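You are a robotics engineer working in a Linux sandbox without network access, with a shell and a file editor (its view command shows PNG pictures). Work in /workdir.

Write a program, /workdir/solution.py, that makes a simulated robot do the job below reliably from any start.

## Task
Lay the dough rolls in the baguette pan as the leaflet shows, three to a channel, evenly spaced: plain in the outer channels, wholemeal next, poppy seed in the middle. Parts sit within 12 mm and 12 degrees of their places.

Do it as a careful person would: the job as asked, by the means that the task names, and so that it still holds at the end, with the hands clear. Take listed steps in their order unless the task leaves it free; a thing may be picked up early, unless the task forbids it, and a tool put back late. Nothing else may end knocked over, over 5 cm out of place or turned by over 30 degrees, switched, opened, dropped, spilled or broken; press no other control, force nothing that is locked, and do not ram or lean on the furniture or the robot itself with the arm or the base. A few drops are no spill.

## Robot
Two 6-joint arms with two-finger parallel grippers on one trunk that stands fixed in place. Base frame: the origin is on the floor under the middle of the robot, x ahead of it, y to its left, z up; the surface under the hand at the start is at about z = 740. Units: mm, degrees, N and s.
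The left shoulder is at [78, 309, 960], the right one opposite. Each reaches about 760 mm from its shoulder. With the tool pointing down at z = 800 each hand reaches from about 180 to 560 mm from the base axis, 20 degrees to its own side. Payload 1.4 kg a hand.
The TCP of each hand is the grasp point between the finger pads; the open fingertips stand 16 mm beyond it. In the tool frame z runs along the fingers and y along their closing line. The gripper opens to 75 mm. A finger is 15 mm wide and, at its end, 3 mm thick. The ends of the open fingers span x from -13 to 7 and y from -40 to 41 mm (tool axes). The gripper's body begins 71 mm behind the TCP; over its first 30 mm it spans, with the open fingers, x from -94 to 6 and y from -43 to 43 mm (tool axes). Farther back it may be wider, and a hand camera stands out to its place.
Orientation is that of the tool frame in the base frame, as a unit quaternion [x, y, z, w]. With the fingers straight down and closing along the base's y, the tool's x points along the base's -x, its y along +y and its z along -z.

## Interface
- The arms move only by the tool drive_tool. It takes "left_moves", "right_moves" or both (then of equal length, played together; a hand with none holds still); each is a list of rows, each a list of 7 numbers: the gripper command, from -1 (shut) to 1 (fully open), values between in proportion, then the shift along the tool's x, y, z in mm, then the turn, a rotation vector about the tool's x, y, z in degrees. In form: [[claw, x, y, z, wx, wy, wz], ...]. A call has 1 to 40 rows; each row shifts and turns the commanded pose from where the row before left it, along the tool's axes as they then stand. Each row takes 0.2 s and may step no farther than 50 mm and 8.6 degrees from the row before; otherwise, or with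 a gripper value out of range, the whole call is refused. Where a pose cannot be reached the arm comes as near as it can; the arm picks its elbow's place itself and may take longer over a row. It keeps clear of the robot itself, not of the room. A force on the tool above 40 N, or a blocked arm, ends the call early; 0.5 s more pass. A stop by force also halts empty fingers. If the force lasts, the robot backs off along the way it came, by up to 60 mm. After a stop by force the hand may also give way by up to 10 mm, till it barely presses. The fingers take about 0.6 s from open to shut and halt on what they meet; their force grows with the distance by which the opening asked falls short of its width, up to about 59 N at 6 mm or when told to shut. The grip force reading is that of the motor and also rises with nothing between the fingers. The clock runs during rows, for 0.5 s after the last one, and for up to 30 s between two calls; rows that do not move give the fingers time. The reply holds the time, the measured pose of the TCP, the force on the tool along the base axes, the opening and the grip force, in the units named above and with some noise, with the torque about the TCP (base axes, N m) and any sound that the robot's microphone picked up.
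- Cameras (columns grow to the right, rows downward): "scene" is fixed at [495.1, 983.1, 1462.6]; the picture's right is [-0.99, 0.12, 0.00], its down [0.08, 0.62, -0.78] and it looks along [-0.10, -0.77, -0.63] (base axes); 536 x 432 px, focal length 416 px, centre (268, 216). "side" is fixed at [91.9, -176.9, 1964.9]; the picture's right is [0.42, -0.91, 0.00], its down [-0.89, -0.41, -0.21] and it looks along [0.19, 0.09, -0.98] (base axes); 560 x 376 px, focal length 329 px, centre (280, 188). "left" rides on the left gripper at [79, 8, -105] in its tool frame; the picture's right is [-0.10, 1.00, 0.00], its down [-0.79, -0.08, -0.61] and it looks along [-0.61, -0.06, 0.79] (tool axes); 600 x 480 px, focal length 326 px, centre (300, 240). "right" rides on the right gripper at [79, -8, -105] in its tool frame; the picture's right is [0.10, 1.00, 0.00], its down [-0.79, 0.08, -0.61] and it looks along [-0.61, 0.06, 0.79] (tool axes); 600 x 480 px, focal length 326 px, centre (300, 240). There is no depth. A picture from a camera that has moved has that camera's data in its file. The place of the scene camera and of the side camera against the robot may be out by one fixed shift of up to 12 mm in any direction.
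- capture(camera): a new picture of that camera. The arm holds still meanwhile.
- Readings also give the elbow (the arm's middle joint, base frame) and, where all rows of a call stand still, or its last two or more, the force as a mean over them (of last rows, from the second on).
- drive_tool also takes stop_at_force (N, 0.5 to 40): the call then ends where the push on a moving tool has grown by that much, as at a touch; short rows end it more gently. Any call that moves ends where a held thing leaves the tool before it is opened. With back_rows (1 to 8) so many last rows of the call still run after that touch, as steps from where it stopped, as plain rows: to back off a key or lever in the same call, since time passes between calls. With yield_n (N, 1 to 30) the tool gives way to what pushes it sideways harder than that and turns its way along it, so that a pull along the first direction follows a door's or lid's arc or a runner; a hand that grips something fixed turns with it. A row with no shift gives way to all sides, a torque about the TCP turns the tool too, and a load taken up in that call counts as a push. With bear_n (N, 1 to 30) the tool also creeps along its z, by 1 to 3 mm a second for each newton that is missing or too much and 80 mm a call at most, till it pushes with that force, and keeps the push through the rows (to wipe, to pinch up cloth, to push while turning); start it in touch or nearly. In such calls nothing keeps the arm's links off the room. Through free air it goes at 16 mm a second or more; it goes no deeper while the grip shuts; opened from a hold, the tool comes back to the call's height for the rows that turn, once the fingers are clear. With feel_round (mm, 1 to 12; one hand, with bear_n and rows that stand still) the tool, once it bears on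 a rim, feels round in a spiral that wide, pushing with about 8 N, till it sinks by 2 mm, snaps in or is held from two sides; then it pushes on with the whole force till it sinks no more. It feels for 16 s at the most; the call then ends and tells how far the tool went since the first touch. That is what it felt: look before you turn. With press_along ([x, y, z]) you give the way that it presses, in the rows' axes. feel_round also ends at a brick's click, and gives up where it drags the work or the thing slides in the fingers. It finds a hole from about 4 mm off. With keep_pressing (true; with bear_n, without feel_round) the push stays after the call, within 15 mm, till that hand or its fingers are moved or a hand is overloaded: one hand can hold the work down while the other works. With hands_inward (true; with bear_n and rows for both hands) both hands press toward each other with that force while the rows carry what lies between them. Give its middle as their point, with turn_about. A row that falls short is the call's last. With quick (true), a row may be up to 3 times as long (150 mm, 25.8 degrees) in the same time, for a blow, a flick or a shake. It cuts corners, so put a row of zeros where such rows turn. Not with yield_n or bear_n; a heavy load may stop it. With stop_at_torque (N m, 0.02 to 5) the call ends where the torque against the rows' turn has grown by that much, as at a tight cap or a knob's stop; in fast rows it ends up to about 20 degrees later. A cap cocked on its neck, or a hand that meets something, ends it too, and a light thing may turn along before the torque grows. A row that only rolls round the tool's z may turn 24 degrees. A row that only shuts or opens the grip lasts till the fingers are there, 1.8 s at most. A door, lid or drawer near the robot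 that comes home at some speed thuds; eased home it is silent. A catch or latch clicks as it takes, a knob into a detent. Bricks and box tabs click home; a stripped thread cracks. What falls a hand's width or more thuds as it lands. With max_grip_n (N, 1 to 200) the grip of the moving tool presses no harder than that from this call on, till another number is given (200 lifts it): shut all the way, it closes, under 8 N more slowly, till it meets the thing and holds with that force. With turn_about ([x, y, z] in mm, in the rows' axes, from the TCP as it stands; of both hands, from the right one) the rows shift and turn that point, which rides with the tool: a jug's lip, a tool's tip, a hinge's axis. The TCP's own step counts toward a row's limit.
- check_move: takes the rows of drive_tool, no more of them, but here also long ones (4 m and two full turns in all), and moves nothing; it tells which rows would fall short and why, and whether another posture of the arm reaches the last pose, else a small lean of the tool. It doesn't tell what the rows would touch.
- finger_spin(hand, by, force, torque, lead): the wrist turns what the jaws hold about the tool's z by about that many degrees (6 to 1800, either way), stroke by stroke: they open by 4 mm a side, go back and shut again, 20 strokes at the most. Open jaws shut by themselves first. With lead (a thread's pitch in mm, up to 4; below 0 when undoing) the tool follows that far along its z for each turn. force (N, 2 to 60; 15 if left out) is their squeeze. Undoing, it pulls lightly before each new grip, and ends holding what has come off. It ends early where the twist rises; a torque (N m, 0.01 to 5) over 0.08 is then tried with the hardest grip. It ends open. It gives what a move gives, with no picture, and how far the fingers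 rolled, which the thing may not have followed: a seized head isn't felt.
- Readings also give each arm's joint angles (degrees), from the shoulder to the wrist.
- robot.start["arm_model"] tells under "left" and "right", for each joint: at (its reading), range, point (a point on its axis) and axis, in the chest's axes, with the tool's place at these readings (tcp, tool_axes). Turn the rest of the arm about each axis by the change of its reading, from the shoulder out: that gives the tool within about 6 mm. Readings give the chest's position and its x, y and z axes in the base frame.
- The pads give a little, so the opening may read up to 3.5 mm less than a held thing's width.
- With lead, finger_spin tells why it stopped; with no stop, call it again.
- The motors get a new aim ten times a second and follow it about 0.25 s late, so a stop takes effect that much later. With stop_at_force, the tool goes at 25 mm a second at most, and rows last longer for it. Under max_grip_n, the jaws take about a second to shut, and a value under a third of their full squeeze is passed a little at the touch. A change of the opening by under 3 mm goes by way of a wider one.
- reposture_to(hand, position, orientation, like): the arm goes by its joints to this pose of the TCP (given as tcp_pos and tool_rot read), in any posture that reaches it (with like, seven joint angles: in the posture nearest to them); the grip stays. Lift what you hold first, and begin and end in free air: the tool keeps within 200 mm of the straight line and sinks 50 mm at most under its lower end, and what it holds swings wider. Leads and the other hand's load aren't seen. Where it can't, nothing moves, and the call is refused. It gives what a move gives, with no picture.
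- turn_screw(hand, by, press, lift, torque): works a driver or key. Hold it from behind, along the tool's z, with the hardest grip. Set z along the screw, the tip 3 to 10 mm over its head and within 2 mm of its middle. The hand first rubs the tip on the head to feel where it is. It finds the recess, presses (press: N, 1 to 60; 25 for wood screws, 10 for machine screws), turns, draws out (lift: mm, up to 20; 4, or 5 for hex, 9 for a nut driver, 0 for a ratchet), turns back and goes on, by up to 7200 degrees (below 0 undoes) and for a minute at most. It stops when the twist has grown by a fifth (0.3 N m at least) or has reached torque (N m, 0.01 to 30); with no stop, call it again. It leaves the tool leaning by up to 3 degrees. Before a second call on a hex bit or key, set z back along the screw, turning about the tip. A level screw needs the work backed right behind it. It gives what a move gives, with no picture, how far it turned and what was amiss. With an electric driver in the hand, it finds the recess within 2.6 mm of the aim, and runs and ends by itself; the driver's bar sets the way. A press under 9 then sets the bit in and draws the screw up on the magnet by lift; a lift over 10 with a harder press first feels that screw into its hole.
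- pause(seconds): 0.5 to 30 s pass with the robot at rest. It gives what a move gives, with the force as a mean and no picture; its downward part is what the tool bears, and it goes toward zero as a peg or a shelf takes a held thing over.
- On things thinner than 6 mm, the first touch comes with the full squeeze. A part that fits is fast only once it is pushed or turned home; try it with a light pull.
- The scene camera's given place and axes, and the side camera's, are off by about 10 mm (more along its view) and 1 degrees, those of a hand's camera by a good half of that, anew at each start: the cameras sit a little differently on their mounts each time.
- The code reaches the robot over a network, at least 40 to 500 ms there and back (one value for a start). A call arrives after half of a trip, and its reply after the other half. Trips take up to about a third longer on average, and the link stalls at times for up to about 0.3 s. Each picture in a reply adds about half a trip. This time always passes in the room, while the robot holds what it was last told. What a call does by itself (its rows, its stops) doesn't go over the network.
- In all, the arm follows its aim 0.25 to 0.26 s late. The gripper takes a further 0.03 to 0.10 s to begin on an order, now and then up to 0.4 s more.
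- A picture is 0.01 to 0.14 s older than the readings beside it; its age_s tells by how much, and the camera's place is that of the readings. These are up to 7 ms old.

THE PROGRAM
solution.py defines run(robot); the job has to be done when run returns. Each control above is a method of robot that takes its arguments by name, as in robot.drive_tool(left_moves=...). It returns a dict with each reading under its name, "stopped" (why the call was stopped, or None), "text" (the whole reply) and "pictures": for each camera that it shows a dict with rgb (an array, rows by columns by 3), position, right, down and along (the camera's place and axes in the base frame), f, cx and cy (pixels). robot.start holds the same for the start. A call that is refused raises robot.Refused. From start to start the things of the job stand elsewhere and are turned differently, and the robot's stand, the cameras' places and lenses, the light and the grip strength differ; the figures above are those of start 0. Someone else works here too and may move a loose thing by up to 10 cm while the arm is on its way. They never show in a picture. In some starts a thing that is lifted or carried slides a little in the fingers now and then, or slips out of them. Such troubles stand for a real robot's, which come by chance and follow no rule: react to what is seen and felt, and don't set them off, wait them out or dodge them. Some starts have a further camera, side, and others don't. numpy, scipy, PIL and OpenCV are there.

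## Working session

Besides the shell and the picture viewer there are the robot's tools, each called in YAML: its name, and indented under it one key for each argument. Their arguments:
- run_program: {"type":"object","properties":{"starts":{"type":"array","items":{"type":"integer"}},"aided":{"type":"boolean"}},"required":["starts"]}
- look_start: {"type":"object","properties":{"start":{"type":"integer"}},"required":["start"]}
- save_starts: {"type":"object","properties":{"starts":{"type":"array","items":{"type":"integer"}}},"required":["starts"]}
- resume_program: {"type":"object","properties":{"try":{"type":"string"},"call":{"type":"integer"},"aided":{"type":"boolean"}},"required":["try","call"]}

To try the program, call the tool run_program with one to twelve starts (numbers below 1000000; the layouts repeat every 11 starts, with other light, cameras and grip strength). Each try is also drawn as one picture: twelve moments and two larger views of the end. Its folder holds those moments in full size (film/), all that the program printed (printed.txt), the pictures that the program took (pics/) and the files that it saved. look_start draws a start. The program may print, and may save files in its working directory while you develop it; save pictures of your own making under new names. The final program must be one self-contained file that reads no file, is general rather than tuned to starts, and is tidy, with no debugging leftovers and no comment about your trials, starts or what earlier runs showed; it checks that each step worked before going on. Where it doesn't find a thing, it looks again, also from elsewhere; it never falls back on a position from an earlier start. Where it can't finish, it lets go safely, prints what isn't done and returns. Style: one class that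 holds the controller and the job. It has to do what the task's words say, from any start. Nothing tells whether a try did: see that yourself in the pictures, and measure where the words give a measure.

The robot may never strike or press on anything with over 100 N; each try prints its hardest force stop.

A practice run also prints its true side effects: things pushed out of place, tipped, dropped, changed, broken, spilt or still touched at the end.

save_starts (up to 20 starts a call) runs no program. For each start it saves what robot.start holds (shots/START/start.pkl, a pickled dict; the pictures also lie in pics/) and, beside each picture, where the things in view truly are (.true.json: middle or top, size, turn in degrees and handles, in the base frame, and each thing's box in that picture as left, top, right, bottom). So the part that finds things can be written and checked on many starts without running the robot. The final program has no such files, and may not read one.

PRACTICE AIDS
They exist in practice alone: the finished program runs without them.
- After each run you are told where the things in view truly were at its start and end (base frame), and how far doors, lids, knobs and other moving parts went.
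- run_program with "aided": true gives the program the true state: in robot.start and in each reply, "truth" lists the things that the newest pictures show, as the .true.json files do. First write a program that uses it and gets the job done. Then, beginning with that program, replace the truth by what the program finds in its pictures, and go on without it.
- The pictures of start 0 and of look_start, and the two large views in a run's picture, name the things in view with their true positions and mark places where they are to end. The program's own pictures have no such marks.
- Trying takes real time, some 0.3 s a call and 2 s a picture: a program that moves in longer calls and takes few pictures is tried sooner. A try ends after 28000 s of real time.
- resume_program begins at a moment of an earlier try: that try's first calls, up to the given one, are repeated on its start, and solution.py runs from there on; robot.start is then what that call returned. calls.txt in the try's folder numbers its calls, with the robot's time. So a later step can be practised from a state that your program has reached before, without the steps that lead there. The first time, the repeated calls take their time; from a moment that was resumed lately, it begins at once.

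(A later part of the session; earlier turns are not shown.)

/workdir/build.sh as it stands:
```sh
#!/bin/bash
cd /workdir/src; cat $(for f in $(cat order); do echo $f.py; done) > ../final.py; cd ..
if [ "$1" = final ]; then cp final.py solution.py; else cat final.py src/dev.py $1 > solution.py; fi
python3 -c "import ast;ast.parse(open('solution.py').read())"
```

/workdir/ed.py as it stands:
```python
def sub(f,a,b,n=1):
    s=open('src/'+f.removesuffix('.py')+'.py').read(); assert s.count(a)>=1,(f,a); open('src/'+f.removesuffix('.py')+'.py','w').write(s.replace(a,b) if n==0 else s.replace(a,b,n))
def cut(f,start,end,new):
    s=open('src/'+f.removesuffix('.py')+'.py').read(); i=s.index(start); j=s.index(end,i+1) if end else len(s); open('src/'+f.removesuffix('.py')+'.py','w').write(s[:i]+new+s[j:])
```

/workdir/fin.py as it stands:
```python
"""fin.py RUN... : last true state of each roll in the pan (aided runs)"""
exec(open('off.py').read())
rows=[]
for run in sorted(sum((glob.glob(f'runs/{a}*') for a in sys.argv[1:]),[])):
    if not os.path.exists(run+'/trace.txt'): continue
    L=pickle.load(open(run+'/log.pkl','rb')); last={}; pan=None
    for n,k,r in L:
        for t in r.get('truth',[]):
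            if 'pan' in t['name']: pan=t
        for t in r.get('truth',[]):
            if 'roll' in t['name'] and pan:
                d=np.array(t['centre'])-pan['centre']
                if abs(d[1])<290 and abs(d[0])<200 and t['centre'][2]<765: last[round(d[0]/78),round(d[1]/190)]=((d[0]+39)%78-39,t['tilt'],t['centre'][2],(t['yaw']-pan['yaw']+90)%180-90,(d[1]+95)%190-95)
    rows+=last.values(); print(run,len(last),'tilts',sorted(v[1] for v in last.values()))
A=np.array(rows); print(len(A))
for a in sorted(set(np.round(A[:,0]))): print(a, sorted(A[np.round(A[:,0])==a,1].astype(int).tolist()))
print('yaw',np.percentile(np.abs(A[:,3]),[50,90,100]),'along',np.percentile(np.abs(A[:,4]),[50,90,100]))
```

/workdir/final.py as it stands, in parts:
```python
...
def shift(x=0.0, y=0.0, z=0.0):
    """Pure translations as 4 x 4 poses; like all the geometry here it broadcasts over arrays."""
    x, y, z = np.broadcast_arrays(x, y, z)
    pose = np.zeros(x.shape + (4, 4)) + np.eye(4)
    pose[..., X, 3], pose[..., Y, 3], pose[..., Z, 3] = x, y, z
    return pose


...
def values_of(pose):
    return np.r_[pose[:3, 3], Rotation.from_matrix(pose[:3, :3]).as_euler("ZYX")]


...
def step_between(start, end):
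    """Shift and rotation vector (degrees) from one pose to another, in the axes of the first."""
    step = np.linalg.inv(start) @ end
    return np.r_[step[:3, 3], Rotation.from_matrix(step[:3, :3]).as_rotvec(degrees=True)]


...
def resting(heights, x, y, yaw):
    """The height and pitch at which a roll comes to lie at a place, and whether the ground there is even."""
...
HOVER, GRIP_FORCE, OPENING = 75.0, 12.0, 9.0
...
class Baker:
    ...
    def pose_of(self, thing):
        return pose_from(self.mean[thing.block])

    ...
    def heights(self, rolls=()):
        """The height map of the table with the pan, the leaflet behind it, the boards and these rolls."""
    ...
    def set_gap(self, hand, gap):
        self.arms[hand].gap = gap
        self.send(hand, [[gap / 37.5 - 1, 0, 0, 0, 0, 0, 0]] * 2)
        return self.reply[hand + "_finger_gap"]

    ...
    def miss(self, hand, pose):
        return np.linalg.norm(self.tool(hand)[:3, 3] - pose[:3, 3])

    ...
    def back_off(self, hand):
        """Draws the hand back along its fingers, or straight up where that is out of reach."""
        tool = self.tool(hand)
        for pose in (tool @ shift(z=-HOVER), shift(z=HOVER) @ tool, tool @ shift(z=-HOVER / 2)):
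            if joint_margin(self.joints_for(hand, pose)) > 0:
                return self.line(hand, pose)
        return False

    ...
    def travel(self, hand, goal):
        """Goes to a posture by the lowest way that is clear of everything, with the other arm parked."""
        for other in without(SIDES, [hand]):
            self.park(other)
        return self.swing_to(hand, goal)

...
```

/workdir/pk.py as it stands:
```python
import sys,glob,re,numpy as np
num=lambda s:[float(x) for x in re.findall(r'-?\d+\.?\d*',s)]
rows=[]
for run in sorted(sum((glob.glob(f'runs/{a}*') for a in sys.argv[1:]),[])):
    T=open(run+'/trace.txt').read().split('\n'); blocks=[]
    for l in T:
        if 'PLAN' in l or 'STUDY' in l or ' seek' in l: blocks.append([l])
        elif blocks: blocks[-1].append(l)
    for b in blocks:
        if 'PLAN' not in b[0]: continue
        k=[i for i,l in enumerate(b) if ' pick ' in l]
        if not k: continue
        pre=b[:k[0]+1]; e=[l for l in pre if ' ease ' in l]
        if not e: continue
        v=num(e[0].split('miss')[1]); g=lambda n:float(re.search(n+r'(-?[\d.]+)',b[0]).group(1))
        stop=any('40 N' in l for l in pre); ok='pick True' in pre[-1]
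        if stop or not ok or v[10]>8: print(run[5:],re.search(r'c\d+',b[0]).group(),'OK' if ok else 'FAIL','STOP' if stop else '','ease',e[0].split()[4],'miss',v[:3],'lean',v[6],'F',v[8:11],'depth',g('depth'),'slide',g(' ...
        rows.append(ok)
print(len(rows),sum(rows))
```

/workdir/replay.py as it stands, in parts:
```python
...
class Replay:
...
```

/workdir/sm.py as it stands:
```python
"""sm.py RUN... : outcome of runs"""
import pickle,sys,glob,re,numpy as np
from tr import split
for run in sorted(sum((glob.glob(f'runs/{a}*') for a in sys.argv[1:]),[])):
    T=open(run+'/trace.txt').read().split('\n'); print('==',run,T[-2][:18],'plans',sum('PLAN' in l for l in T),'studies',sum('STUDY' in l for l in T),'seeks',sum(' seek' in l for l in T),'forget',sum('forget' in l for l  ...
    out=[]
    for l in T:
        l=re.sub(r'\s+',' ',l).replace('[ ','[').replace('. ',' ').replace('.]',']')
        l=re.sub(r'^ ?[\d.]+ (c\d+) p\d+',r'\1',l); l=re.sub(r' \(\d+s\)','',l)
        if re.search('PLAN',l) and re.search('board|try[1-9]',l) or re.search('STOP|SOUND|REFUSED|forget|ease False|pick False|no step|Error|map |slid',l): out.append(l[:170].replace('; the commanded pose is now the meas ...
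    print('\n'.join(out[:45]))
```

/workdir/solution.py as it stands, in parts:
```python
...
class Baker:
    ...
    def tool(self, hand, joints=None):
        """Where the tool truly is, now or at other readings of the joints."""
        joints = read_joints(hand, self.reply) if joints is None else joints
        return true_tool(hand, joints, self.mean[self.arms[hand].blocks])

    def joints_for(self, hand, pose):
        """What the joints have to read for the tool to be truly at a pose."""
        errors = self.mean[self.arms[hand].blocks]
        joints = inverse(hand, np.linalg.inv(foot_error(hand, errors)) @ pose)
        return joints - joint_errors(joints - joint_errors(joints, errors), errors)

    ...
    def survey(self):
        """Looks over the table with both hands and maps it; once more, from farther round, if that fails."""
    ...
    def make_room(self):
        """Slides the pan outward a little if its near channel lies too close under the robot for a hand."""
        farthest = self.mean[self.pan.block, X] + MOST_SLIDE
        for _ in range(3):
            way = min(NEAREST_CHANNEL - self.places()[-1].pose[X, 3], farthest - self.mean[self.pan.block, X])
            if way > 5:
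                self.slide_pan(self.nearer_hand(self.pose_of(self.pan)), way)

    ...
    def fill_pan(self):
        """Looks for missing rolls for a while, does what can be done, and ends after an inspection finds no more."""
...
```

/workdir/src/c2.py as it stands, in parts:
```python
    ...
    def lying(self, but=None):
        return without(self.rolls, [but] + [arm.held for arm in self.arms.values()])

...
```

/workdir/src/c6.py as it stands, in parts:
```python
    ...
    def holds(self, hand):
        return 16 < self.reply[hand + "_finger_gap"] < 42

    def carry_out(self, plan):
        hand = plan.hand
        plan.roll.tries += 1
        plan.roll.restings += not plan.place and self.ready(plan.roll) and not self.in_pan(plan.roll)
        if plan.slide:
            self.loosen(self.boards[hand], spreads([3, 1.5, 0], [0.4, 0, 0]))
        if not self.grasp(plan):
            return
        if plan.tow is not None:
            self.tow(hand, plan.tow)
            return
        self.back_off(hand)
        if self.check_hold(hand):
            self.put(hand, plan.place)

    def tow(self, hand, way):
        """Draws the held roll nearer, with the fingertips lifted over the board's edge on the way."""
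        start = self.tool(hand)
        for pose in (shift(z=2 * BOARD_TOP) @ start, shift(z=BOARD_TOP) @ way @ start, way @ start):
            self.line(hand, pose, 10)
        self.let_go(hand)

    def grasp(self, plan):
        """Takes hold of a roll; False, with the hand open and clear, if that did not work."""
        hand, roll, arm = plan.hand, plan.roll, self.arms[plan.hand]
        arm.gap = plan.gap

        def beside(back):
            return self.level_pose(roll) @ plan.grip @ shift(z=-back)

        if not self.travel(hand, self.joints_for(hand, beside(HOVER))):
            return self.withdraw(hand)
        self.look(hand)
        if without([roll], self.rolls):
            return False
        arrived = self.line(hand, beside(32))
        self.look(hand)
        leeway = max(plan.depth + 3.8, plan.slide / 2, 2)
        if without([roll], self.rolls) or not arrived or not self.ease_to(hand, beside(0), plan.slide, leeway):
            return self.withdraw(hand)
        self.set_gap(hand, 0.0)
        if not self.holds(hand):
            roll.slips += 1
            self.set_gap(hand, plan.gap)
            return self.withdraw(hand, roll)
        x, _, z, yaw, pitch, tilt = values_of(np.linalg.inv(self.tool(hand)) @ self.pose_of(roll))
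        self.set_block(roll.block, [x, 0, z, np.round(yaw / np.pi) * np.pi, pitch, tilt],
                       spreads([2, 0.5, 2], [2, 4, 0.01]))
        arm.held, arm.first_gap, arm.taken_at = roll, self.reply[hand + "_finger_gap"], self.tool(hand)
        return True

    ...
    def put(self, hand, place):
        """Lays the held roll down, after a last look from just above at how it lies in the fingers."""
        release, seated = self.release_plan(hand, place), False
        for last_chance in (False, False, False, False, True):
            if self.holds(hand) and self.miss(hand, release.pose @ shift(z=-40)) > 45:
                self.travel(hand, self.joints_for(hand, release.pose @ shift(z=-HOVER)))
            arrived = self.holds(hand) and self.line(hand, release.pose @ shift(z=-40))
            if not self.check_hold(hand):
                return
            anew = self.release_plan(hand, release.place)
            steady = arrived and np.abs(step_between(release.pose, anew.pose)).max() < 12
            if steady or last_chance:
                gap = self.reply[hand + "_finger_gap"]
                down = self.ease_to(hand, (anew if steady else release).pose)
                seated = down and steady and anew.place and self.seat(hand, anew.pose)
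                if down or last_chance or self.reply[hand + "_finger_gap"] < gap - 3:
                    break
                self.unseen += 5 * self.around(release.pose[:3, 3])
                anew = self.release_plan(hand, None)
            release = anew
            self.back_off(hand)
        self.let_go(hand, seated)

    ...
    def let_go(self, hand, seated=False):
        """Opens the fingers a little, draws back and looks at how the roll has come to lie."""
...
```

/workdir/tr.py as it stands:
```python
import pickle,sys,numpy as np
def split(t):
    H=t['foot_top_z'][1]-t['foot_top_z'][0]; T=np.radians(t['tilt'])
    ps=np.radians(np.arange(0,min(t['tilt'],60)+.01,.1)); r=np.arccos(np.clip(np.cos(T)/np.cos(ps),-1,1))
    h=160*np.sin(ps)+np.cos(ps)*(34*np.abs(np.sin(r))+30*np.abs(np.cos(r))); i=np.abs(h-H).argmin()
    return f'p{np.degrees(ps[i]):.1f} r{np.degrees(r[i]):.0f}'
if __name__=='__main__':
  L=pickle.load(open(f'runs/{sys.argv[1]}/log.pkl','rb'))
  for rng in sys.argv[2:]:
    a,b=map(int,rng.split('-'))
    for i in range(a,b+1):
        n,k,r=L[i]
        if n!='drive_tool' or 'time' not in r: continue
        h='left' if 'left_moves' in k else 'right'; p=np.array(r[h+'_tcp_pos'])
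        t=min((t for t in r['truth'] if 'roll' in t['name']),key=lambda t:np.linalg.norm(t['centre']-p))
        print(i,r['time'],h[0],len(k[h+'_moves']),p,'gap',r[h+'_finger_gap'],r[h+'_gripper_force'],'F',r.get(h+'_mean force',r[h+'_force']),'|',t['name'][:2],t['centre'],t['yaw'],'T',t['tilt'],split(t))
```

```bash
cd /workdir && cat > rp.py <<'E'
from replay import *
import numpy as np
run='runs/037_start47'; G={}; exec(compile(open(run+'/solution.py').read(),'sol','exec'),G); Bk=G['Baker']; ln=Bk.line
def line(B,hand,pose,*a):
    n=len(B.robot.log); t=B.tool(hand); r=ln(B,hand,pose,*a)
    if not r and len(B.robot.log)==n: print(n,'step',G['step_between'](t,pose),'now',G['read_joints'](hand,B.reply)/G['DEG'],'goal',B.joints_for(hand,pose)/G['DEG'])
    return r
Bk.line=line
Bk.run=lambda B:(B.survey() and (B.make_room(),B.fill_pan()))
try: G['run'](Replay(run,260))
except Done: pass
E
python3 rp.py; cat > nm.py <<'E'
import sys,glob,re
num=lambda s:[float(x) for x in re.findall(r'-?\d+\.?\d*',s)]
for run in sorted(sum((glob.glob(f'runs/{a}*') for a in sys.argv[1:]),[])):
    T=open(run+'/trace.txt').read().split('\n'); held=False
    for i,l in enumerate(T):
        if 'pick True' in l: held=True
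        if 'PLAN' in l or ' back T' in l: held=False
        if held and 'ease False' in l: print(run[5:],l[:130],'|',T[i+1][:90])
E
python3 nm.py 033 034 035 036 037
```

```text
223 step [ 16.3  -3.6  33.8 -26.3   5.5 174.7] now [-20.3  59.7  46.8  76.4  -6.   78.1] goal [ -1.8  51.6  69.5  56.8  11.1 -86.5]
224 step [ 15.  -18.5  33.6 -26.1   5.4 174.7] now [-20.3  59.7  46.8  76.4  -6.   78.1] goal [ -1.8  48.1  76.1  53.9  11.  -86.5]
225 step [ 14.9 -18.6  33.8 -26.    5.4 174.8] now [-20.3  59.7  46.8  76.4  -6.   78.1] goal [ -1.8  48.1  76.1  53.9  11.  -86.5]
226 step [ 14.9 -18.7  34.  -25.9   5.4 174.8] now [-20.3  59.7  46.8  76.4  -6.   78.1] goal [ -1.8  48.2  76.1  53.9  10.9 -86.5]
227 step [ 15.1 -18.8  34.3 -26.    5.3 174.8] now [-20.3  59.7  46.8  76.4  -6.   78.1] goal [ -1.8  48.2  76.1  53.8  11.  -86.5]
228 step [ 23.  -20.8   8.4 -26.    5.2 174.8] now [-20.3  59.7  46.8  76.4  -6.   78.1] goal [ -1.3  45.8  74.   58.4  11.  -85.9]
228 step [  6.2 -16.9  64.1 -26.    5.2 174.8] now [-20.3  59.7  46.8  76.4  -6.   78.1] goal [ -2.4  51.5  77.6  49.   10.9 -87.1]
252 step [ 22.6 -11.4  31.6 -27.4  -4.7 174.9] now [-21.   62.5  43.1  78.3  -6.   76.7] goal [ -1.8  57.8  58.9  68.8  11.  -86.8]
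253 step [ 22.7 -11.5  31.6 -27.5  -4.8 175. ] now [-21.   62.5  43.1  78.3  -6.   76.7] goal [ -1.8  57.8  58.9  68.8  11.1 -86.7]
254 step [ 22.7 -11.6  31.7 -27.5  -4.8 175. ] now [-21.   62.5  43.1  78.3  -6.   76.7] goal [ -1.8  57.8  58.9  68.8  11.1 -86.7]
255 step [ 22.7 -11.7  32.  -27.5  -4.9 175. ] now [-21.   62.5  43.1  78.3  -6.   76.7] goal [ -1.7  57.8  58.9  68.8  11.1 -86.7]
256 step [ 22.8 -11.8  32.2 -27.3  -4.9 175. ] now [-21.   62.5  43.1  78.3  -6.   76.7] goal [ -1.8  57.9  58.9  68.8  11.  -86.7]
257 step [ 30.3 -10.8   9.2 -27.3  -5.  175. ] now [-21.   62.5  43.1  78.3  -6.   76.7] goal [ -1.3  57.   55.   73.7  10.9 -86.3]
257 step [ 13.4 -13.5  61.9 -27.3  -5.  175. ] now [-21.   62.5  43.1  78.3  -6.   76.7] goal [ -2.3  59.7  62.7  63.2  11.  -87.3]
033_start7 1015.6 c415 p129   ease False miss[  0.8 -10.6  72.8] [524.3 546.5 848.4] lean-4 pitch8 F[-9.5 -2.6 -1.8] | 1032.4 c416 p129   back T3 at [522.0, 548.0, 767.0] tool [528.  547.  854.3] F[-4.  -0.2  
035_start21  590.7 c289 p77   ease False miss[ 7.3  2.2 16.4] [ 640.9 -478.6  790.1] lean5 pitch-45 F[-8.8  1.9  4. ] |  594.7 c292 p78   look r n14 [fi95 po28* wh95 bo47] po[ 622. -470.  782.] y121 p6 t37(0.27
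035_start21  603.8 c298 p78   ease False miss[6.7 0.2 9.4] [ 641.1 -482.1  786.8] lean5 pitch-37 F[-7.7  4.4 10.6] |  608.4 c301 p79   look r n14 [fi98 po38* wh100 bo31] po[ 622. -470.  784.] y121 p2 t37(0.2
035_start21  617.4 c307 p79   ease False miss[ 7.4 -0.6  8.8] [ 643.3 -485.6  788.9] lean5 pitch-34 F[-1.6  2.5  7.1] |  622.0 c310 p80   look r n14 [fi92 po98* wh100 bo44] po[ 623. -473.  780.] y121 p-4 t37(0.
035_start21 1254.1 c673 p184   ease False miss[17.2  4.5 18.6] [428.5 373.7 792.7] lean-29 pitch-32 F[-1.   2.5 10. ] | 1258.5 c676 p185   look l n14 [fi67 po21* po62 wh0 wh88 pl92 pl100 pa81 bo0] po[391. 380. 
035_start21 1263.2 c678 p185   ease False miss[36.2 -8.5 30.9] [447.1 359.1 804.2] lean-22 pitch-36 F[ 1.1 -3.3 11.5] | 1268.8 c682 p186   look l n14 [fi76 po20* po83 wh11 wh93 pl100 pa97 bo0] po[391. 377. 800.
035_start21 1273.3 c684 p186   ease False miss[15.  -9.7 18.5] [426.  358.2 792.5] lean-23 pitch-34 F[-0.9 -2.6  9.8] | 1277.4 c687 p187   look l n15 [fi70 po28* po45 wh10 wh94 pl100 pa91 bo0] po[395. 377. 800.
035_start21 1281.8 c689 p187   ease False miss[14.4  5.  26.2] [425.3 372.9 800.2] lean-22 pitch-34 F[-7.2  2.2 19.4] | 1283.3 c690 p187   back T35 at [439.0, 358.0, 790.0] tool [429.1 370.6 803.4] F[-0.3 -1.1 
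036_start21 1122.3 c636 p175   ease False miss[-10.6   2.7  15.4] [324.1 360.9 797.9] lean-1 pitch-2 F[ 0.2 -0.5  0.3] | 1124.2 c637 p175   forget wh[ 9.  1. 16.] y-0 p2 t57(0.14) |err[-341.7 -132.2 -743.3] y-89
036_start30  682.3 c380 p104   ease False miss[-4.3 -4.2 18.9] [433.8 541.  797.7] lean31 pitch-9 F[-7.  -4.8  9. ] |  687.7 c384 p105   look l n15 [fi76 wh65* pl0 pa0 bo75] wh[401. 513. 796.] y-150 p-4 t52(1
037_start40  882.5 c478 p130   ease False miss[ 3.  -1.5 13.5] [304.7  91.4 787. ] lean-1 pitch-8 F[-0.4  0.4  2.7] |  883.8 c479 p130   back T19 at [302.0, 90.0, 761.0] tool [304.2  90.8 789.5] F[-0.2 -0.8 -
037_start47  467.8 c227 p69   ease False miss[ 13.7 -16.1  71.6] [ 530.7 -411.6  849.9] lean0 pitch8 F[ 0.8  0.7 -2.5] |  476.3 c228 p69   back T1 at [533.0, -400.0, 767.0] tool [ 531.1 -410.9  852.4] F[ 1.6 -1.
037_start47  520.3 c256 p83   ease False miss[ 11.7 -22.6  68. ] [ 530.2 -417.9  842.6] lean-1 pitch8 F[-0.2  0.4 -3.5] |  528.7 c257 p83   back T3 at [532.0, -406.0, 767.0] tool [ 530.3 -416.2  844.3] F[-0.2 -0.
```

```bash
cd /workdir && cat > e54.py <<'E'
from ed import *
sub('c6','''            if self.holds(hand) and self.miss(hand, release.pose @ shift(z=-40)) > 45:
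                self.travel(hand, self.joints_for(hand, release.pose @ shift(z=-HOVER)))
            arrived = self.holds(hand) and self.line(hand, release.pose @ shift(z=-40))
''','''            above = release.pose @ shift(z=-40)
            if self.holds(hand) and np.linalg.norm(step_between(self.tool(hand), above)) > 45:
                self.travel(hand, self.joints_for(hand, release.pose @ shift(z=-HOVER)))
            arrived = self.holds(hand) and self.line(hand, above)
''')
sub('c6','''            self.back_off(hand)
        self.let_go(hand, seated)
''','''            self.back_off(hand)
        self.lower(hand)
        self.let_go(hand, seated)

    def lower(self, hand):
        """Takes the held roll straight down if it is still well above what lies under it."""
        x, y, z, yaw, _, _ = values_of(self.tool(hand) @ self.pose_of(self.arms[hand].held))
        height = z - resting(self.heights(self.lying()), x, y, yaw)[0]
        if height > 30 and self.holds(hand):
            self.line(hand, shift(z=6 - height) @ self.tool(hand), 10)
''')
sub('c6','''        self.set_gap(hand, 0.0)
        if not self.holds(hand):
            roll.slips''','''        # Fingers that press hard on the ground would jam as they shut.
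        if self.reply[hand + "_force"][Z] > 9:
            self.line(hand, shift(z=1) @ self.tool(hand), 5)
        self.set_gap(hand, 0.0)
        if not self.holds(hand):
            roll.slips''')
E
python3 e54.py && ./build.sh
```

```text
(no output)
```

run_program:
  starts: [47,44,45,48,49,52,53]
  aided: true

```text
start 47: the program ran to its end; ended at 1266 s after 694 calls; force stops 0; side effects: none; picture: runs/038_start47/film.png
truly, at the start (base frame, mm): five channel baguette pan middle [330.0, 45.0, 757.0], turned -90.0 degrees; plain dough roll middle [159.0, 507.0, 767.0], turned -88.0 degrees; poppy seed dough roll middle [217.0, 506.0, 767.0], turned -91.0 degrees; wholemeal dough roll middle [276.0, 512.0, 767.0], turned -88.0 degrees; plain dough roll middle [334.0, 515.0, 767.0], turned -88.0 degrees; wholemeal dough roll middle [666.0, 326.0, 756.0], turned 14.0 degrees; wholemeal dough roll middle [683.0, 465.0, 755.0], turned 98.0 degrees; plain dough roll middle [448.0, 519.0, 767.0], turned -48.0 degrees; poppy seed dough roll middle [569.0, 512.0, 767.0], turned -89.0 degrees; wholemeal dough roll middle [195.0, -386.0, 767.0], turned -94.0 degrees; plain dough roll middle [253.0, -387.0, 767.0], turned -93.0 degrees; plain dough roll middle [312.0, -388.0, 767.0], turned -96.0 degrees; poppy seed dough roll middle [363.0, -459.0, 767.0], turned 87.0 degrees; wholemeal dough roll middle [429.0, -396.0, 767.0], turned -95.0 degrees; plain dough roll middle [527.0, -463.0, 767.0], turned 33.0 degrees; wholemeal dough roll middle [675.0, -294.0, 755.0], turned 127.0 degrees
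truly, at the end (base frame, mm): five channel baguette pan middle [362.0, 48.0, 757.0], turned -90.0 degrees; plain dough roll middle [207.0, 239.0, 761.0], turned 87.0 degrees; poppy seed dough roll middle [363.0, 49.0, 761.0], turned 90.0 degrees; wholemeal dough roll middle [438.0, 238.0, 761.0], turned -90.0 degrees; plain dough roll middle [520.0, 48.0, 761.0], turned 88.0 degrees; wholemeal dough roll middle [283.0, 46.0, 761.0], turned -90.0 degrees; wholemeal dough roll middle [285.0, 237.0, 761.0], turned 90.0 degrees; plain dough roll middle [519.0, 237.0, 761.0], turned 88.0 degrees; poppy seed dough roll middle [360.0, 236.0, 761.0], turned -91.0 degrees; wholemeal dough roll middle [439.0, 46.0, 761.0], turned -92.0 degrees; plain dough roll middle [205.0, 48.0, 761.0], turned -90.0 degrees; plain dough roll middle [206.0, -142.0, 761.0], turned -90.0 degrees; poppy seed dough roll middle [362.0, -143.0, 761.0], turned -90.0 degrees; wholemeal dough roll middle [440.0, -141.0, 761.0], turned -91.0 degrees; plain dough roll middle [518.0, -139.0, 761.0], turned -91.0 degrees; wholemeal dough roll middle [284.0, -145.0, 761.0], turned -90.0 degrees
All rolls lie in their places.

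start 44: the program ran to its end; ended at 1072 s after 544 calls; force stops 0; side effects: none; picture: runs/038_start44/film.png
truly, at the start (base frame, mm): five channel baguette pan middle [380.0, -5.0, 757.0], turned -90.0 degrees; plain dough roll middle [238.0, 413.0, 767.0], turned -86.0 degrees; poppy seed dough roll middle [296.0, 414.0, 767.0], turned -88.0 degrees; wholemeal dough roll middle [354.0, 422.0, 767.0], turned -86.0 degrees; plain dough roll middle [413.0, 427.0, 767.0], turned -86.0 degrees; wholemeal dough roll middle [727.0, 319.0, 756.0], turned 67.0 degrees; wholemeal dough roll middle [494.0, 397.0, 767.0], turned 72.0 degrees; plain dough roll middle [588.0, 433.0, 767.0], turned -88.0 degrees; poppy seed dough roll middle [664.0, 514.0, 767.0], turned -65.0 degrees; wholemeal dough roll middle [220.0, -440.0, 767.0], turned 84.0 degrees; plain dough roll middle [284.0, -427.0, 767.0], turned -92.0 degrees; plain dough roll middle [343.0, -427.0, 767.0], turned -95.0 degrees; poppy seed dough roll middle [401.0, -435.0, 767.0], turned -96.0 degrees; wholemeal dough roll middle [460.0, -433.0, 767.0], turned -94.0 degrees; plain dough roll middle [518.0, -442.0, 767.0], turned -92.0 degrees; wholemeal dough roll middle [654.0, -407.0, 767.0], turned -51.0 degrees
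truly, at the end (base frame, mm): five channel baguette pan middle [380.0, -5.0, 757.0], turned -90.0 degrees; plain dough roll middle [223.0, -5.0, 761.0], turned -91.0 degrees; poppy seed dough roll middle [381.0, -5.0, 761.0], turned 89.0 degrees; wholemeal dough roll middle [301.0, 181.0, 761.0], turned -92.0 degrees; plain dough roll middle [223.0, 185.0, 761.0], turned -91.0 degrees; wholemeal dough roll middle [301.0, -7.0, 761.0], turned -91.0 degrees; wholemeal dough roll middle [460.0, 183.0, 761.0], turned 87.0 degrees; plain dough roll middle [538.0, 181.0, 761.0], turned 86.0 degrees; poppy seed dough roll middle [379.0, 185.0, 761.0], turned -91.0 degrees; wholemeal dough roll middle [457.0, -196.0, 761.0], turned -93.0 degrees; plain dough roll middle [223.0, -194.0, 761.0], turned -92.0 degrees; plain dough roll middle [538.0, -9.0, 761.0], turned 86.0 degrees; poppy seed dough roll middle [379.0, -193.0, 761.0], turned -93.0 degrees; wholemeal dough roll middle [460.0, -8.0, 761.0], turned 88.0 degrees; plain dough roll middle [535.0, -191.0, 761.0], turned -92.0 degrees; wholemeal dough roll middle [301.0, -194.0, 761.0], turned -92.0 degrees
All rolls lie in their places.

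start 45: the program ran to its end; ended at 1488 s after 663 calls; force stops 0; side effects: none; picture: runs/038_start45/film.png
truly, at the start (base frame, mm): five channel baguette pan middle [429.0, 85.0, 757.0], turned -90.0 degrees; plain dough roll middle [277.0, 560.0, 767.0], turned -94.0 degrees; poppy seed dough roll middle [335.0, 554.0, 767.0], turned -96.0 degrees; wholemeal dough roll middle [394.0, 553.0, 767.0], turned -94.0 degrees; plain dough roll middle [453.0, 551.0, 767.0], turned -94.0 degrees; wholemeal dough roll middle [510.0, 538.0, 767.0], turned -95.0 degrees; wholemeal dough roll middle [569.0, 537.0, 767.0], turned -96.0 degrees; plain dough roll middle [758.0, 391.0, 756.0], turned -159.0 degrees; poppy seed dough roll middle [753.0, 596.0, 762.0], turned 17.0 degrees; wholemeal dough roll middle [274.0, -361.0, 767.0], turned -87.0 degrees; plain dough roll middle [332.0, -356.0, 767.0], turned -86.0 degrees; plain dough roll middle [390.0, -350.0, 767.0], turned -90.0 degrees; poppy seed dough roll middle [449.0, -352.0, 767.0], turned -90.0 degrees; wholemeal dough roll middle [507.0, -344.0, 767.0], turned -88.0 degrees; plain dough roll middle [586.0, -327.0, 767.0], turned -104.0 degrees; wholemeal dough roll middle [726.0, -346.0, 766.0], turned 9.0 degrees
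truly, at the end (base frame, mm): five channel baguette pan middle [428.0, 84.0, 757.0], turned -90.0 degrees; plain dough roll middle [272.0, 276.0, 761.0], turned -92.0 degrees; poppy seed dough roll middle [428.0, 273.0, 761.0], turned -92.0 degrees; wholemeal dough roll middle [350.0, 276.0, 761.0], turned -91.0 degrees; plain dough roll middle [584.0, 272.0, 761.0], turned -93.0 degrees; wholemeal dough roll middle [506.0, 273.0, 761.0], turned -93.0 degrees; wholemeal dough roll middle [508.0, 85.0, 761.0], turned 88.0 degrees; plain dough roll middle [274.0, 85.0, 761.0], turned 89.0 degrees; poppy seed dough roll middle [427.0, 86.0, 761.0], turned -91.0 degrees; wholemeal dough roll middle [350.0, -106.0, 761.0], turned 89.0 degrees; plain dough roll middle [586.0, 84.0, 761.0], turned 87.0 degrees; plain dough roll middle [582.0, -105.0, 761.0], turned -91.0 degrees; poppy seed dough roll middle [428.0, -105.0, 761.0], turned 90.0 degrees; wholemeal dough roll middle [507.0, -102.0, 761.0], turned 86.0 degrees; plain dough roll middle [270.0, -104.0, 761.0], turned -90.0 degrees; wholemeal dough roll middle [352.0, 83.0, 761.0], turned 89.0 degrees
All rolls lie in their places.

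start 48: the program ran to its end; ended at 1341 s after 754 calls; force stops 0; side effects: none; picture: runs/038_start48/film.png
truly, at the start (base frame, mm): five channel baguette pan middle [380.0, 45.0, 757.0], turned -90.0 degrees; plain dough roll middle [201.0, 506.0, 767.0], turned -77.0 degrees; poppy seed dough roll middle [284.0, 472.0, 767.0], turned -90.0 degrees; wholemeal dough roll middle [342.0, 478.0, 767.0], turned -88.0 degrees; plain dough roll middle [401.0, 482.0, 767.0], turned -88.0 degrees; wholemeal dough roll middle [459.0, 474.0, 767.0], turned -89.0 degrees; wholemeal dough roll middle [518.0, 480.0, 767.0], turned -90.0 degrees; plain dough roll middle [576.0, 481.0, 767.0], turned -90.0 degrees; poppy seed dough roll middle [706.0, 468.0, 761.0], turned -156.0 degrees; wholemeal dough roll middle [213.0, -381.0, 767.0], turned -91.0 degrees; plain dough roll middle [271.0, -380.0, 767.0], turned -90.0 degrees; plain dough roll middle [330.0, -378.0, 767.0], turned -94.0 degrees; poppy seed dough roll middle [388.0, -385.0, 767.0], turned -94.0 degrees; wholemeal dough roll middle [676.0, -319.0, 755.0], turned 89.0 degrees; plain dough roll middle [506.0, -388.0, 767.0], turned -91.0 degrees; wholemeal dough roll middle [564.0, -392.0, 767.0], turned -92.0 degrees
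truly, at the end (base frame, mm): five channel baguette pan middle [380.0, 45.0, 757.0], turned -90.0 degrees; plain dough roll middle [223.0, 236.0, 761.0], turned -93.0 degrees; poppy seed dough roll middle [379.0, 234.0, 761.0], turned -92.0 degrees; wholemeal dough roll middle [301.0, 235.0, 761.0], turned -91.0 degrees; plain dough roll middle [534.0, 233.0, 761.0], turned -93.0 degrees; wholemeal dough roll middle [459.0, 49.0, 761.0], turned 88.0 degrees; wholemeal dough roll middle [457.0, 237.0, 761.0], turned -92.0 degrees; plain dough roll middle [538.0, 41.0, 761.0], turned 87.0 degrees; poppy seed dough roll middle [379.0, 47.0, 761.0], turned -91.0 degrees; wholemeal dough roll middle [303.0, -144.0, 761.0], turned 89.0 degrees; plain dough roll middle [225.0, -144.0, 761.0], turned 90.0 degrees; plain dough roll middle [225.0, 41.0, 761.0], turned 89.0 degrees; poppy seed dough roll middle [379.0, -142.0, 761.0], turned -91.0 degrees; wholemeal dough roll middle [303.0, 44.0, 761.0], turned 89.0 degrees; plain dough roll middle [535.0, -144.0, 761.0], turned -93.0 degrees; wholemeal dough roll middle [456.0, -148.0, 761.0], turned -93.0 degrees
All rolls lie in their places.

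start 49: the program ran to its end; ended at 1297 s after 720 calls; force stops 0; side effects: none; picture: runs/038_start49/film.png
truly, at the start (base frame, mm): five channel baguette pan middle [380.0, -5.0, 757.0], turned -90.0 degrees; plain dough roll middle [221.0, 425.0, 767.0], turned -85.0 degrees; poppy seed dough roll middle [275.0, 399.0, 767.0], turned 94.0 degrees; wholemeal dough roll middle [338.0, 435.0, 767.0], turned -85.0 degrees; plain dough roll middle [396.0, 441.0, 767.0], turned -85.0 degrees; wholemeal dough roll middle [487.0, 404.0, 767.0], turned 91.0 degrees; wholemeal dough roll middle [742.0, 440.0, 756.0], turned 97.0 degrees; plain dough roll middle [572.0, 448.0, 767.0], turned -87.0 degrees; poppy seed dough roll middle [651.0, 507.0, 767.0], turned 88.0 degrees; wholemeal dough roll middle [192.0, -441.0, 767.0], turned 107.0 degrees; plain dough roll middle [274.0, -432.0, 767.0], turned -90.0 degrees; plain dough roll middle [333.0, -430.0, 767.0], turned -93.0 degrees; poppy seed dough roll middle [391.0, -435.0, 767.0], turned -93.0 degrees; wholemeal dough roll middle [450.0, -431.0, 767.0], turned -91.0 degrees; plain dough roll middle [508.0, -437.0, 767.0], turned -90.0 degrees; wholemeal dough roll middle [636.0, -415.0, 767.0], turned 117.0 degrees
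truly, at the end (base frame, mm): five channel baguette pan middle [380.0, -5.0, 757.0], turned -90.0 degrees; plain dough roll middle [223.0, -3.0, 761.0], turned -90.0 degrees; poppy seed dough roll middle [379.0, -4.0, 761.0], turned -92.0 degrees; wholemeal dough roll middle [457.0, 185.0, 761.0], turned -91.0 degrees; plain dough roll middle [223.0, 186.0, 761.0], turned -91.0 degrees; wholemeal dough roll middle [301.0, -4.0, 761.0], turned -91.0 degrees; wholemeal dough roll middle [303.0, 186.0, 761.0], turned 89.0 degrees; plain dough roll middle [538.0, 186.0, 761.0], turned 87.0 degrees; poppy seed dough roll middle [381.0, 183.0, 761.0], turned 89.0 degrees; wholemeal dough roll middle [303.0, -196.0, 761.0], turned 89.0 degrees; plain dough roll middle [223.0, -195.0, 761.0], turned -91.0 degrees; plain dough roll middle [537.0, -8.0, 761.0], turned 88.0 degrees; poppy seed dough roll middle [379.0, -195.0, 761.0], turned -91.0 degrees; wholemeal dough roll middle [457.0, -194.0, 761.0], turned -91.0 degrees; plain dough roll middle [538.0, -196.0, 761.0], turned 88.0 degrees; wholemeal dough roll middle [456.0, -5.0, 761.0], turned -93.0 degrees
All rolls lie in their places.

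start 52: the program ran to its end; ended at 1174 s after 658 calls; force stops 1, the hardest at 40 N; side effects: none; picture: runs/038_start52/film.png
truly, at the start (base frame, mm): five channel baguette pan middle [430.0, 95.0, 757.0], turned -90.0 degrees; plain dough roll middle [261.0, 525.0, 767.0], turned 79.0 degrees; poppy seed dough roll middle [339.0, 500.0, 767.0], turned -88.0 degrees; wholemeal dough roll middle [397.0, 538.0, 767.0], turned -91.0 degrees; plain dough roll middle [459.0, 524.0, 767.0], turned -91.0 degrees; wholemeal dough roll middle [514.0, 528.0, 767.0], turned -92.0 degrees; wholemeal dough roll middle [763.0, 471.0, 756.0], turned 106.0 degrees; plain dough roll middle [631.0, 529.0, 767.0], turned -92.0 degrees; poppy seed dough roll middle [689.0, 525.0, 767.0], turned -92.0 degrees; wholemeal dough roll middle [275.0, -364.0, 767.0], turned -92.0 degrees; plain dough roll middle [334.0, -363.0, 767.0], turned -91.0 degrees; plain dough roll middle [393.0, -362.0, 767.0], turned -95.0 degrees; poppy seed dough roll middle [702.0, -423.0, 767.0], turned -75.0 degrees; wholemeal dough roll middle [509.0, -415.0, 767.0], turned 90.0 degrees; plain dough roll middle [568.0, -375.0, 767.0], turned -92.0 degrees; wholemeal dough roll middle [618.0, -446.0, 767.0], turned 91.0 degrees
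truly, at the end (base frame, mm): five channel baguette pan middle [430.0, 95.0, 757.0], turned -90.0 degrees; plain dough roll middle [275.0, 286.0, 761.0], turned 89.0 degrees; poppy seed dough roll middle [431.0, 98.0, 761.0], turned 89.0 degrees; wholemeal dough roll middle [507.0, 286.0, 761.0], turned -91.0 degrees; plain dough roll middle [585.0, 99.0, 761.0], turned -92.0 degrees; wholemeal dough roll middle [509.0, 97.0, 761.0], turned 89.0 degrees; wholemeal dough roll middle [351.0, 285.0, 761.0], turned -90.0 degrees; plain dough roll middle [585.0, 288.0, 761.0], turned -91.0 degrees; poppy seed dough roll middle [432.0, 286.0, 761.0], turned 88.0 degrees; wholemeal dough roll middle [507.0, -94.0, 761.0], turned -91.0 degrees; plain dough roll middle [275.0, -94.0, 761.0], turned 89.0 degrees; plain dough roll middle [275.0, 94.0, 761.0], turned 88.0 degrees; poppy seed dough roll middle [431.0, -94.0, 761.0], turned 89.0 degrees; wholemeal dough roll middle [351.0, -96.0, 761.0], turned -91.0 degrees; plain dough roll middle [585.0, -97.0, 761.0], turned -92.0 degrees; wholemeal dough roll middle [351.0, 91.0, 761.0], turned -91.0 degrees
All rolls lie in their places.

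start 53: the program ran to its end; ended at 1282 s after 692 calls; force stops 0; side effects: none; picture: runs/038_start53/film.png
truly, at the start (base frame, mm): five channel baguette pan middle [380.0, -5.0, 757.0], turned -90.0 degrees; plain dough roll middle [216.0, 437.0, 767.0], turned -88.0 degrees; poppy seed dough roll middle [274.0, 436.0, 767.0], turned -91.0 degrees; wholemeal dough roll middle [333.0, 441.0, 767.0], turned -89.0 degrees; plain dough roll middle [391.0, 443.0, 767.0], turned -89.0 degrees; wholemeal dough roll middle [450.0, 436.0, 767.0], turned -90.0 degrees; wholemeal dough roll middle [509.0, 440.0, 767.0], turned -91.0 degrees; plain dough roll middle [692.0, 491.0, 762.0], turned -28.0 degrees; poppy seed dough roll middle [716.0, 366.0, 759.0], turned -21.0 degrees; wholemeal dough roll middle [225.0, -433.0, 767.0], turned -90.0 degrees; plain dough roll middle [284.0, -431.0, 767.0], turned -90.0 degrees; plain dough roll middle [343.0, -428.0, 767.0], turned -93.0 degrees; poppy seed dough roll middle [401.0, -434.0, 767.0], turned -93.0 degrees; wholemeal dough roll middle [458.0, -483.0, 767.0], turned 95.0 degrees; plain dough roll middle [555.0, -404.0, 767.0], turned -94.0 degrees; wholemeal dough roll middle [649.0, -324.0, 763.0], turned 76.0 degrees
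truly, at the end (base frame, mm): five channel baguette pan middle [380.0, -5.0, 757.0], turned -90.0 degrees; plain dough roll middle [223.0, 187.0, 761.0], turned -92.0 degrees; poppy seed dough roll middle [379.0, 186.0, 761.0], turned -91.0 degrees; wholemeal dough roll middle [301.0, 187.0, 761.0], turned -91.0 degrees; plain dough roll middle [535.0, 187.0, 761.0], turned -93.0 degrees; wholemeal dough roll middle [459.0, -1.0, 761.0], turned 89.0 degrees; wholemeal dough roll middle [457.0, 188.0, 761.0], turned -91.0 degrees; plain dough roll middle [223.0, -3.0, 761.0], turned -90.0 degrees; poppy seed dough roll middle [379.0, -2.0, 761.0], turned -92.0 degrees; wholemeal dough roll middle [457.0, -197.0, 761.0], turned -93.0 degrees; plain dough roll middle [223.0, -195.0, 761.0], turned -91.0 degrees; plain dough roll middle [535.0, -196.0, 761.0], turned -91.0 degrees; poppy seed dough roll middle [379.0, -195.0, 761.0], turned -92.0 degrees; wholemeal dough roll middle [304.0, -193.0, 761.0], turned 88.0 degrees; plain dough roll middle [535.0, -6.0, 761.0], turned -91.0 degrees; wholemeal dough roll middle [301.0, -5.0, 761.0], turned -91.0 degrees
All rolls lie in their places.
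```

```bash
cd /workdir; python3 fin.py 038 | grep "runs\|yaw"; python3 sq.py 9 038; python3 nm.py 038; python3 pk.py 038; python3 sm.py 038 | grep -v "no step\|try0\|map pan" | grep "==\|STOP\|forget\|False\|SOUND\|REFUSED\|try[3-9]" | cut -c1-150
```

```text
runs/038_start44 15 tilts [2, 2, 2, 2, 2, 2, 2, 2, 3, 3, 3, 3, 4, 6, 8]
runs/038_start45 15 tilts [2, 2, 2, 3, 3, 3, 3, 3, 4, 4, 5, 7, 8, 8, 12]
runs/038_start47 15 tilts [2, 2, 2, 2, 2, 3, 3, 4, 4, 5, 5, 8, 8, 8, 9]
runs/038_start48 15 tilts [2, 2, 2, 2, 2, 2, 3, 3, 3, 3, 3, 4, 5, 5, 6]
runs/038_start49 15 tilts [2, 2, 2, 2, 3, 3, 3, 3, 3, 3, 3, 4, 4, 7, 8]
runs/038_start52 15 tilts [2, 2, 2, 2, 2, 2, 2, 3, 3, 3, 4, 5, 5, 6, 7]
runs/038_start53 15 tilts [2, 2, 2, 2, 2, 2, 2, 3, 3, 4, 4, 4, 4, 5, 5]
yaw [1. 3. 4.] along [1.  3.6 4. ]
038_start45 c412 right po T1 -> 7 try0 cost2.4 s0 lean0 pitch-0 depth-1.2 | held ['T2', 'T7'] | seat [7] [7] back [11] last 11 lean-1 pitch-2 gaps ['32.2', '36.7']
038_start45 c628 left pl T1 -> 14 try1 cost2.4 s-0 lean0 pitch-2 depth-1.2 | held ['T1', 'T0', 'T3', 'T2', 'T7', 'T3', 'T4'] | seat [1] [3] back [3] last 12 lean-0 pitch1 gaps ['32.8', '37.9']
038_start48 c149 left wh T1 -> 5 try0 cost2.5 s-0 lean0 pitch-0 depth-1.2 | held ['T2'] | seat [] [] back [] last 75 lean-0 pitch-0 gaps ['32.9', '74.6']
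038_start53 c185 left wh T1 -> 5 try0 cost2.7 s-2 lean0 pitch-8 depth-1.2 | held ['T1'] | seat [] [] back [] last 52 lean-0 pitch-8 gaps ['32.6', '75.0']
118 [(6, 15), (8, 8), (9, 4), (10, 4), (11, 4), (12, 3), (13, 2), (15, 2)]
038_start45  616.5 c264 p70   ease False miss[0.3 9.5 0.1] [ 505.4 -109.2  776.6] lean1 pitch7 F[0.2 0.2 1.6] |  624.6 c268 p71   look r n15 [fi90 wh98* wh98 po98 pl25 bo55] wh[ 353. -361.  801.] y-89 p
038_start44 c406 OK  ease True miss [-4.3, 1.1, 7.5] lean -31.0 F [-15.7, 1.7, 16.6] depth 4.0 slide 3.0 elbow 36.0 s -15.0
038_start47 c218 OK  ease True miss [-1.6, 0.1, 0.8] lean 20.0 F [-1.3, 3.9, 9.3] depth 4.0 slide 0.0 elbow 145.0 s 38.0
038_start48 c170 OK  ease True miss [2.2, 2.7, 11.4] lean -8.0 F [-0.8, 3.0, 10.4] depth 1.1 slide 8.0 elbow 64.0 s 28.0
038_start48 c457 OK  ease True miss [-0.9, 1.5, 0.9] lean -16.0 F [0.4, 3.7, 11.7] depth 4.0 slide 0.0 elbow 147.0 s 3.0
038_start49 c568 OK  ease True miss [3.4, 0.2, 5.5] lean 20.0 F [-6.5, -2.9, 9.1] depth 4.0 slide 0.0 elbow 75.0 s 3.0
038_start52 c402 FAIL STOP ease False miss [-4.1, 7.1, 9.3] lean 53.0 F [0.3, 0.0, 0.7] depth 0.4 slide 5.0 elbow 25.0 s -32.0
038_start53 c202 OK  ease True miss [1.4, 0.4, 11.4] lean -8.0 F [-2.6, 4.4, 15.5] depth 4.0 slide 5.0 elbow 57.0 s 15.0
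183 182
== runs/038_start44 1071.4 c544 p141 e plans 20 studies 22 seeks 3 forget 0 All rolls lie in their places.
== runs/038_start45 1488.0 c663 p168 e plans 26 studies 10 seeks 9 forget 2 All rolls lie in their places.
c101 forget wh[725 -346 764] y9 p13 t144(0.51) |err[-1.3 -0.1 -0.6] y-0 T13
c264 ease False miss[0.3 9.5 0.1] [505.4 -109.2 776.6] lean1 pitch7 F[0.2 0.2 1.6]
c520 forget wh[406 -352 765] y-27 p0 t0(0.77) |err[0.9 -2.1 0.1] y-0 T1
c572 PLAN right pl[596 -348 766] y60 p0 t0(0.96) |err[-0.1 1 0.6] y-0 T3 -> 13 try3 cost4.7 s-17 lean-4 pitch-16 depth-1.2 gap55 slide0 elbow44
== runs/038_start47 1266.2 c694 p187 e plans 25 studies 31 seeks 8 forget 2 All rolls lie in their places.
c408 forget wh[408 516 765] y-1 p-0 t-40(0.35) |err[-2.2 -19.6 0.1] y6 T1
c410 forget wh[429 570 766] y1 p0 t0(0.25) |err[19.1 34.4 0.8] y8 T1
== runs/038_start48 1340.7 c754 p202 e plans 32 studies 36 seeks 0 forget 8 All rolls lie in their places.
c124 forget wh[564 -391 765] y88 p0 t0(0.98) |err[95.5 -16.9 0.2] y2 T1
c126 pick False gap 54.5
 STOP call 164 stopped in row 5 (left hand): the held thing left the tool 
c166 forget wh[2 0 15] y-180 p1 t-180(0.99) |err[-211.4 381.1 -750.1] y-89 T1
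 STOP call 180 stopped in row 6 (left hand): the held thing left the tool 
c182 forget wh[-23 0 38] y0 p16 t172(0.10) |err[-235.9 381 -727.6] y-89 T1
 STOP call 194 stopped in row 8 (left hand): the held thing left the tool 
c196 forget wh[11 0 10] y0 p8 t176(0.25) |err[-202.4 381 -754.9] y-89 T1
c200 PLAN left wh[455 56 759] y92 p2 t0(0.25) |err[-1.8 0.1 -0.9] y0 T20 -> board try3 cost37.8 s2 lean-4 pitch-10 depth1.9 gap47 slide6 elbow64
c223 PLAN left wh[502 475 766] y179 p-0 t0(0.94) |err[-3.2 2 0.4] y0 T3 -> 5 try4 cost2.9 s2 lean-0 pitch-8 depth3.2 gap55 slide0 elbow64
 STOP call 326 stopped in row 8 (left hand): the held thing left the tool 
c328 forget po[-28 0 36] y-180 p-40 t-160(0.19) |err[-406.6 142 -722.9] y-90 T2
c393 PLAN left po[442 477 765] y91 p-0 t0(0.92) |err[-3.3 0.9 -0.1] y-0 T1 -> board try3 cost7.8 s-10 lean4 pitch8 depth4.0 gap55 slide0 elbow73
c415 PLAN left po[455 476 765] y-59 p-0 t0(0.90) |err[-3.2 0.1 0 ] y-0 T1 -> 8 try4 cost3.3 s-12 lean4 pitch0 depth0.2 gap55 slide0 elbow80
 STOP call 511 stopped in row 8 (right hand): the held thing left the tool 
c513 forget wh[12 0 15] y180 p-8 t-115(0.99) |err[-291 144 -744.2] y90 T3
c541 forget wh[491 -386 765] y-3 p0 t-0(0.50) |err[0.7 1.5 -0.5] y0 T143
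c575 PLAN right wh[493 -387 767] y-2 p2 t96(0.98) |err[-0.5 2 -1.2] y0 T98 -> board try3 cost30.9 s-12 lean20 pitch2 depth4.0 gap55 slide0 elbow62
c600 forget wh[491 -369 767] y-3 p-0 t-92(0.27) |err[-0.2 1.9 1.7] y1 T1
c604 PLAN right wh[491 -370 766] y-3 p-0 t-28(0.87) |err[0.4 1 1.2] y1 T1 -> board try4 cost8.5 s-0 lean-16 pitch-0 depth4.0 gap55 slide0 elbow73
c625 PLAN right wh[442 -386 766] y55 p-0 t0(0.74) |err[1.9 0.5 0.8] y0 T1 -> 11 try5 cost2.9 s-10 lean0 pitch8 depth0.2 gap55 slide0 elbow95
== runs/038_start49 1296.5 c720 p204 e plans 28 studies 49 seeks 0 forget 2 All rolls lie in their places.
c29 forget wh[710 433 754] y98 p-0 t-0(0.25) |err[-31.8 -6.9 -0.4] y1 T31
c54 forget pl[507 -437 766] y90 p0 t-0(0.98) |err[57.3 -6.1 0.3] y1 T1
c56 pick False gap 55.3
c539 PLAN left wh[495 439 766] y-87 p0 t180(0.95) |err[-2.8 0.3 0.3] y0 T1 -> board try3 cost54.6 s2 lean-16 pitch-8 depth4.0 gap55 slide0 elbow100
c568 PLAN left wh[540 443 767] y-179 p-1 t-28(0.86) |err[-1.5 2.1 -0.8] y1 T66 -> board try4 cost10.9 s3 lean20 pitch-14 depth4.0 gap55 slide0 elbow75
c594 PLAN left wh[507 444 767] y124 p-1 t-72(0.91) |err[-1 2.6 -0.5] y1 T66 -> board try5 cost16.3 s24 lean-32 pitch-1 depth4.0 gap54 slide3 elbow121
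c616 PLAN left wh[500 445 765] y-84 p-0 t0(0.75) |err[-2.4 1 -0.1] y0 T1 -> 11 try6 cost3.0 s12 lean0 pitch-0 depth-1.2 gap55 slide0 elbow76
== runs/038_start52 1173.8 c658 p177 e plans 27 studies 29 seeks 1 forget 1 All rolls lie in their places.
 STOP call 218 stopped in row 6 (left hand): the held thing left the tool 
c220 forget po[2 0 17] y-180 p-0 t-180(0.96) |err[-332.3 363 -748.2] y-89 T1
c253 PLAN left po[453 531 765] y-62 p0 t-0(0.98) |err[0 0.5 0.1] y-0 T1 -> 6 try3 cost0.9 s-2 lean0 pitch8 depth0.2 gap55 slide0 elbow70
 STOP call 408 stopped in row 4 (left hand): the force on the tool passed its limit at 40 N (the readings are from after the stop); the commanded pose
c410 ease False miss[-4.1 7.1 9.3] [763.1 446.4 772 ] lean53 pitch-13 F[0.3 0 0.7]
c412 pick False gap 44.2
c470 PLAN left wh[429 535 765] y178 p0 t0(0.96) |err[3.3 -0 -0.2] y-0 T1 -> 9 try3 cost1.0 s12 lean0 pitch-0 depth-0.5 gap55 slide0 elbow70
== runs/038_start53 1281.7 c692 p191 e plans 28 studies 39 seeks 1 forget 4 All rolls lie in their places.
c28 forget wh[370 -320 752] y-1 p-1 t-0(0.25) |err[26.6 108.2 -12.9] y-88 T1
 STOP call 59 stopped in row 7 (right hand): the held thing left the tool 
c61 forget pl[-0 0 17] y0 p0 t-180(0.98) |err[-216.4 -437 -748.5] y88 T1
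 STOP call 196 stopped in row 23 (left hand): the held thing left the tool 
c198 forget wh[2 -0 17] y180 p-7 t-180(0.99) |err[-455.1 -187.1 -741.9] y90 T4
c266 PLAN left wh[439 437 765] y-92 p0 t0(0.75) |err[1.4 0.5 -0.2] y1 T1 -> board try3 cost16.9 s-12 lean-4 pitch-0 depth4.0 gap55 slide0 elbow91
c286 PLAN left wh[449 437 766] y120 p-0 t0(0.93) |err[2.3 -0.3 0.2] y0 T1 -> 5 try4 cost3.7 s14 lean4 pitch-8 depth0.2 gap55 slide0 elbow97
c475 PLAN right pl[538 -191 756] y89 p0 t0(0.22) |err[3 5.6 -2.9] y1 T2 -> board try3 cost35.4 s-12 lean0 pitch-0 depth0.6 gap47 slide8 elbow72
c498 PLAN right pl[446 -435 766] y178 p0 t0(0.92) |err[0.8 0.3 0.5] y0 T1 -> 1 try4 cost1.4 s0 lean0 pitch-0 depth0.2 gap55 slide0 elbow83
c552 forget wh[432 -436 766] y178 p0 t0(0.93) |err[-21.5 51.8 0.2] y4 T1
c554 pick False gap 55.0
```

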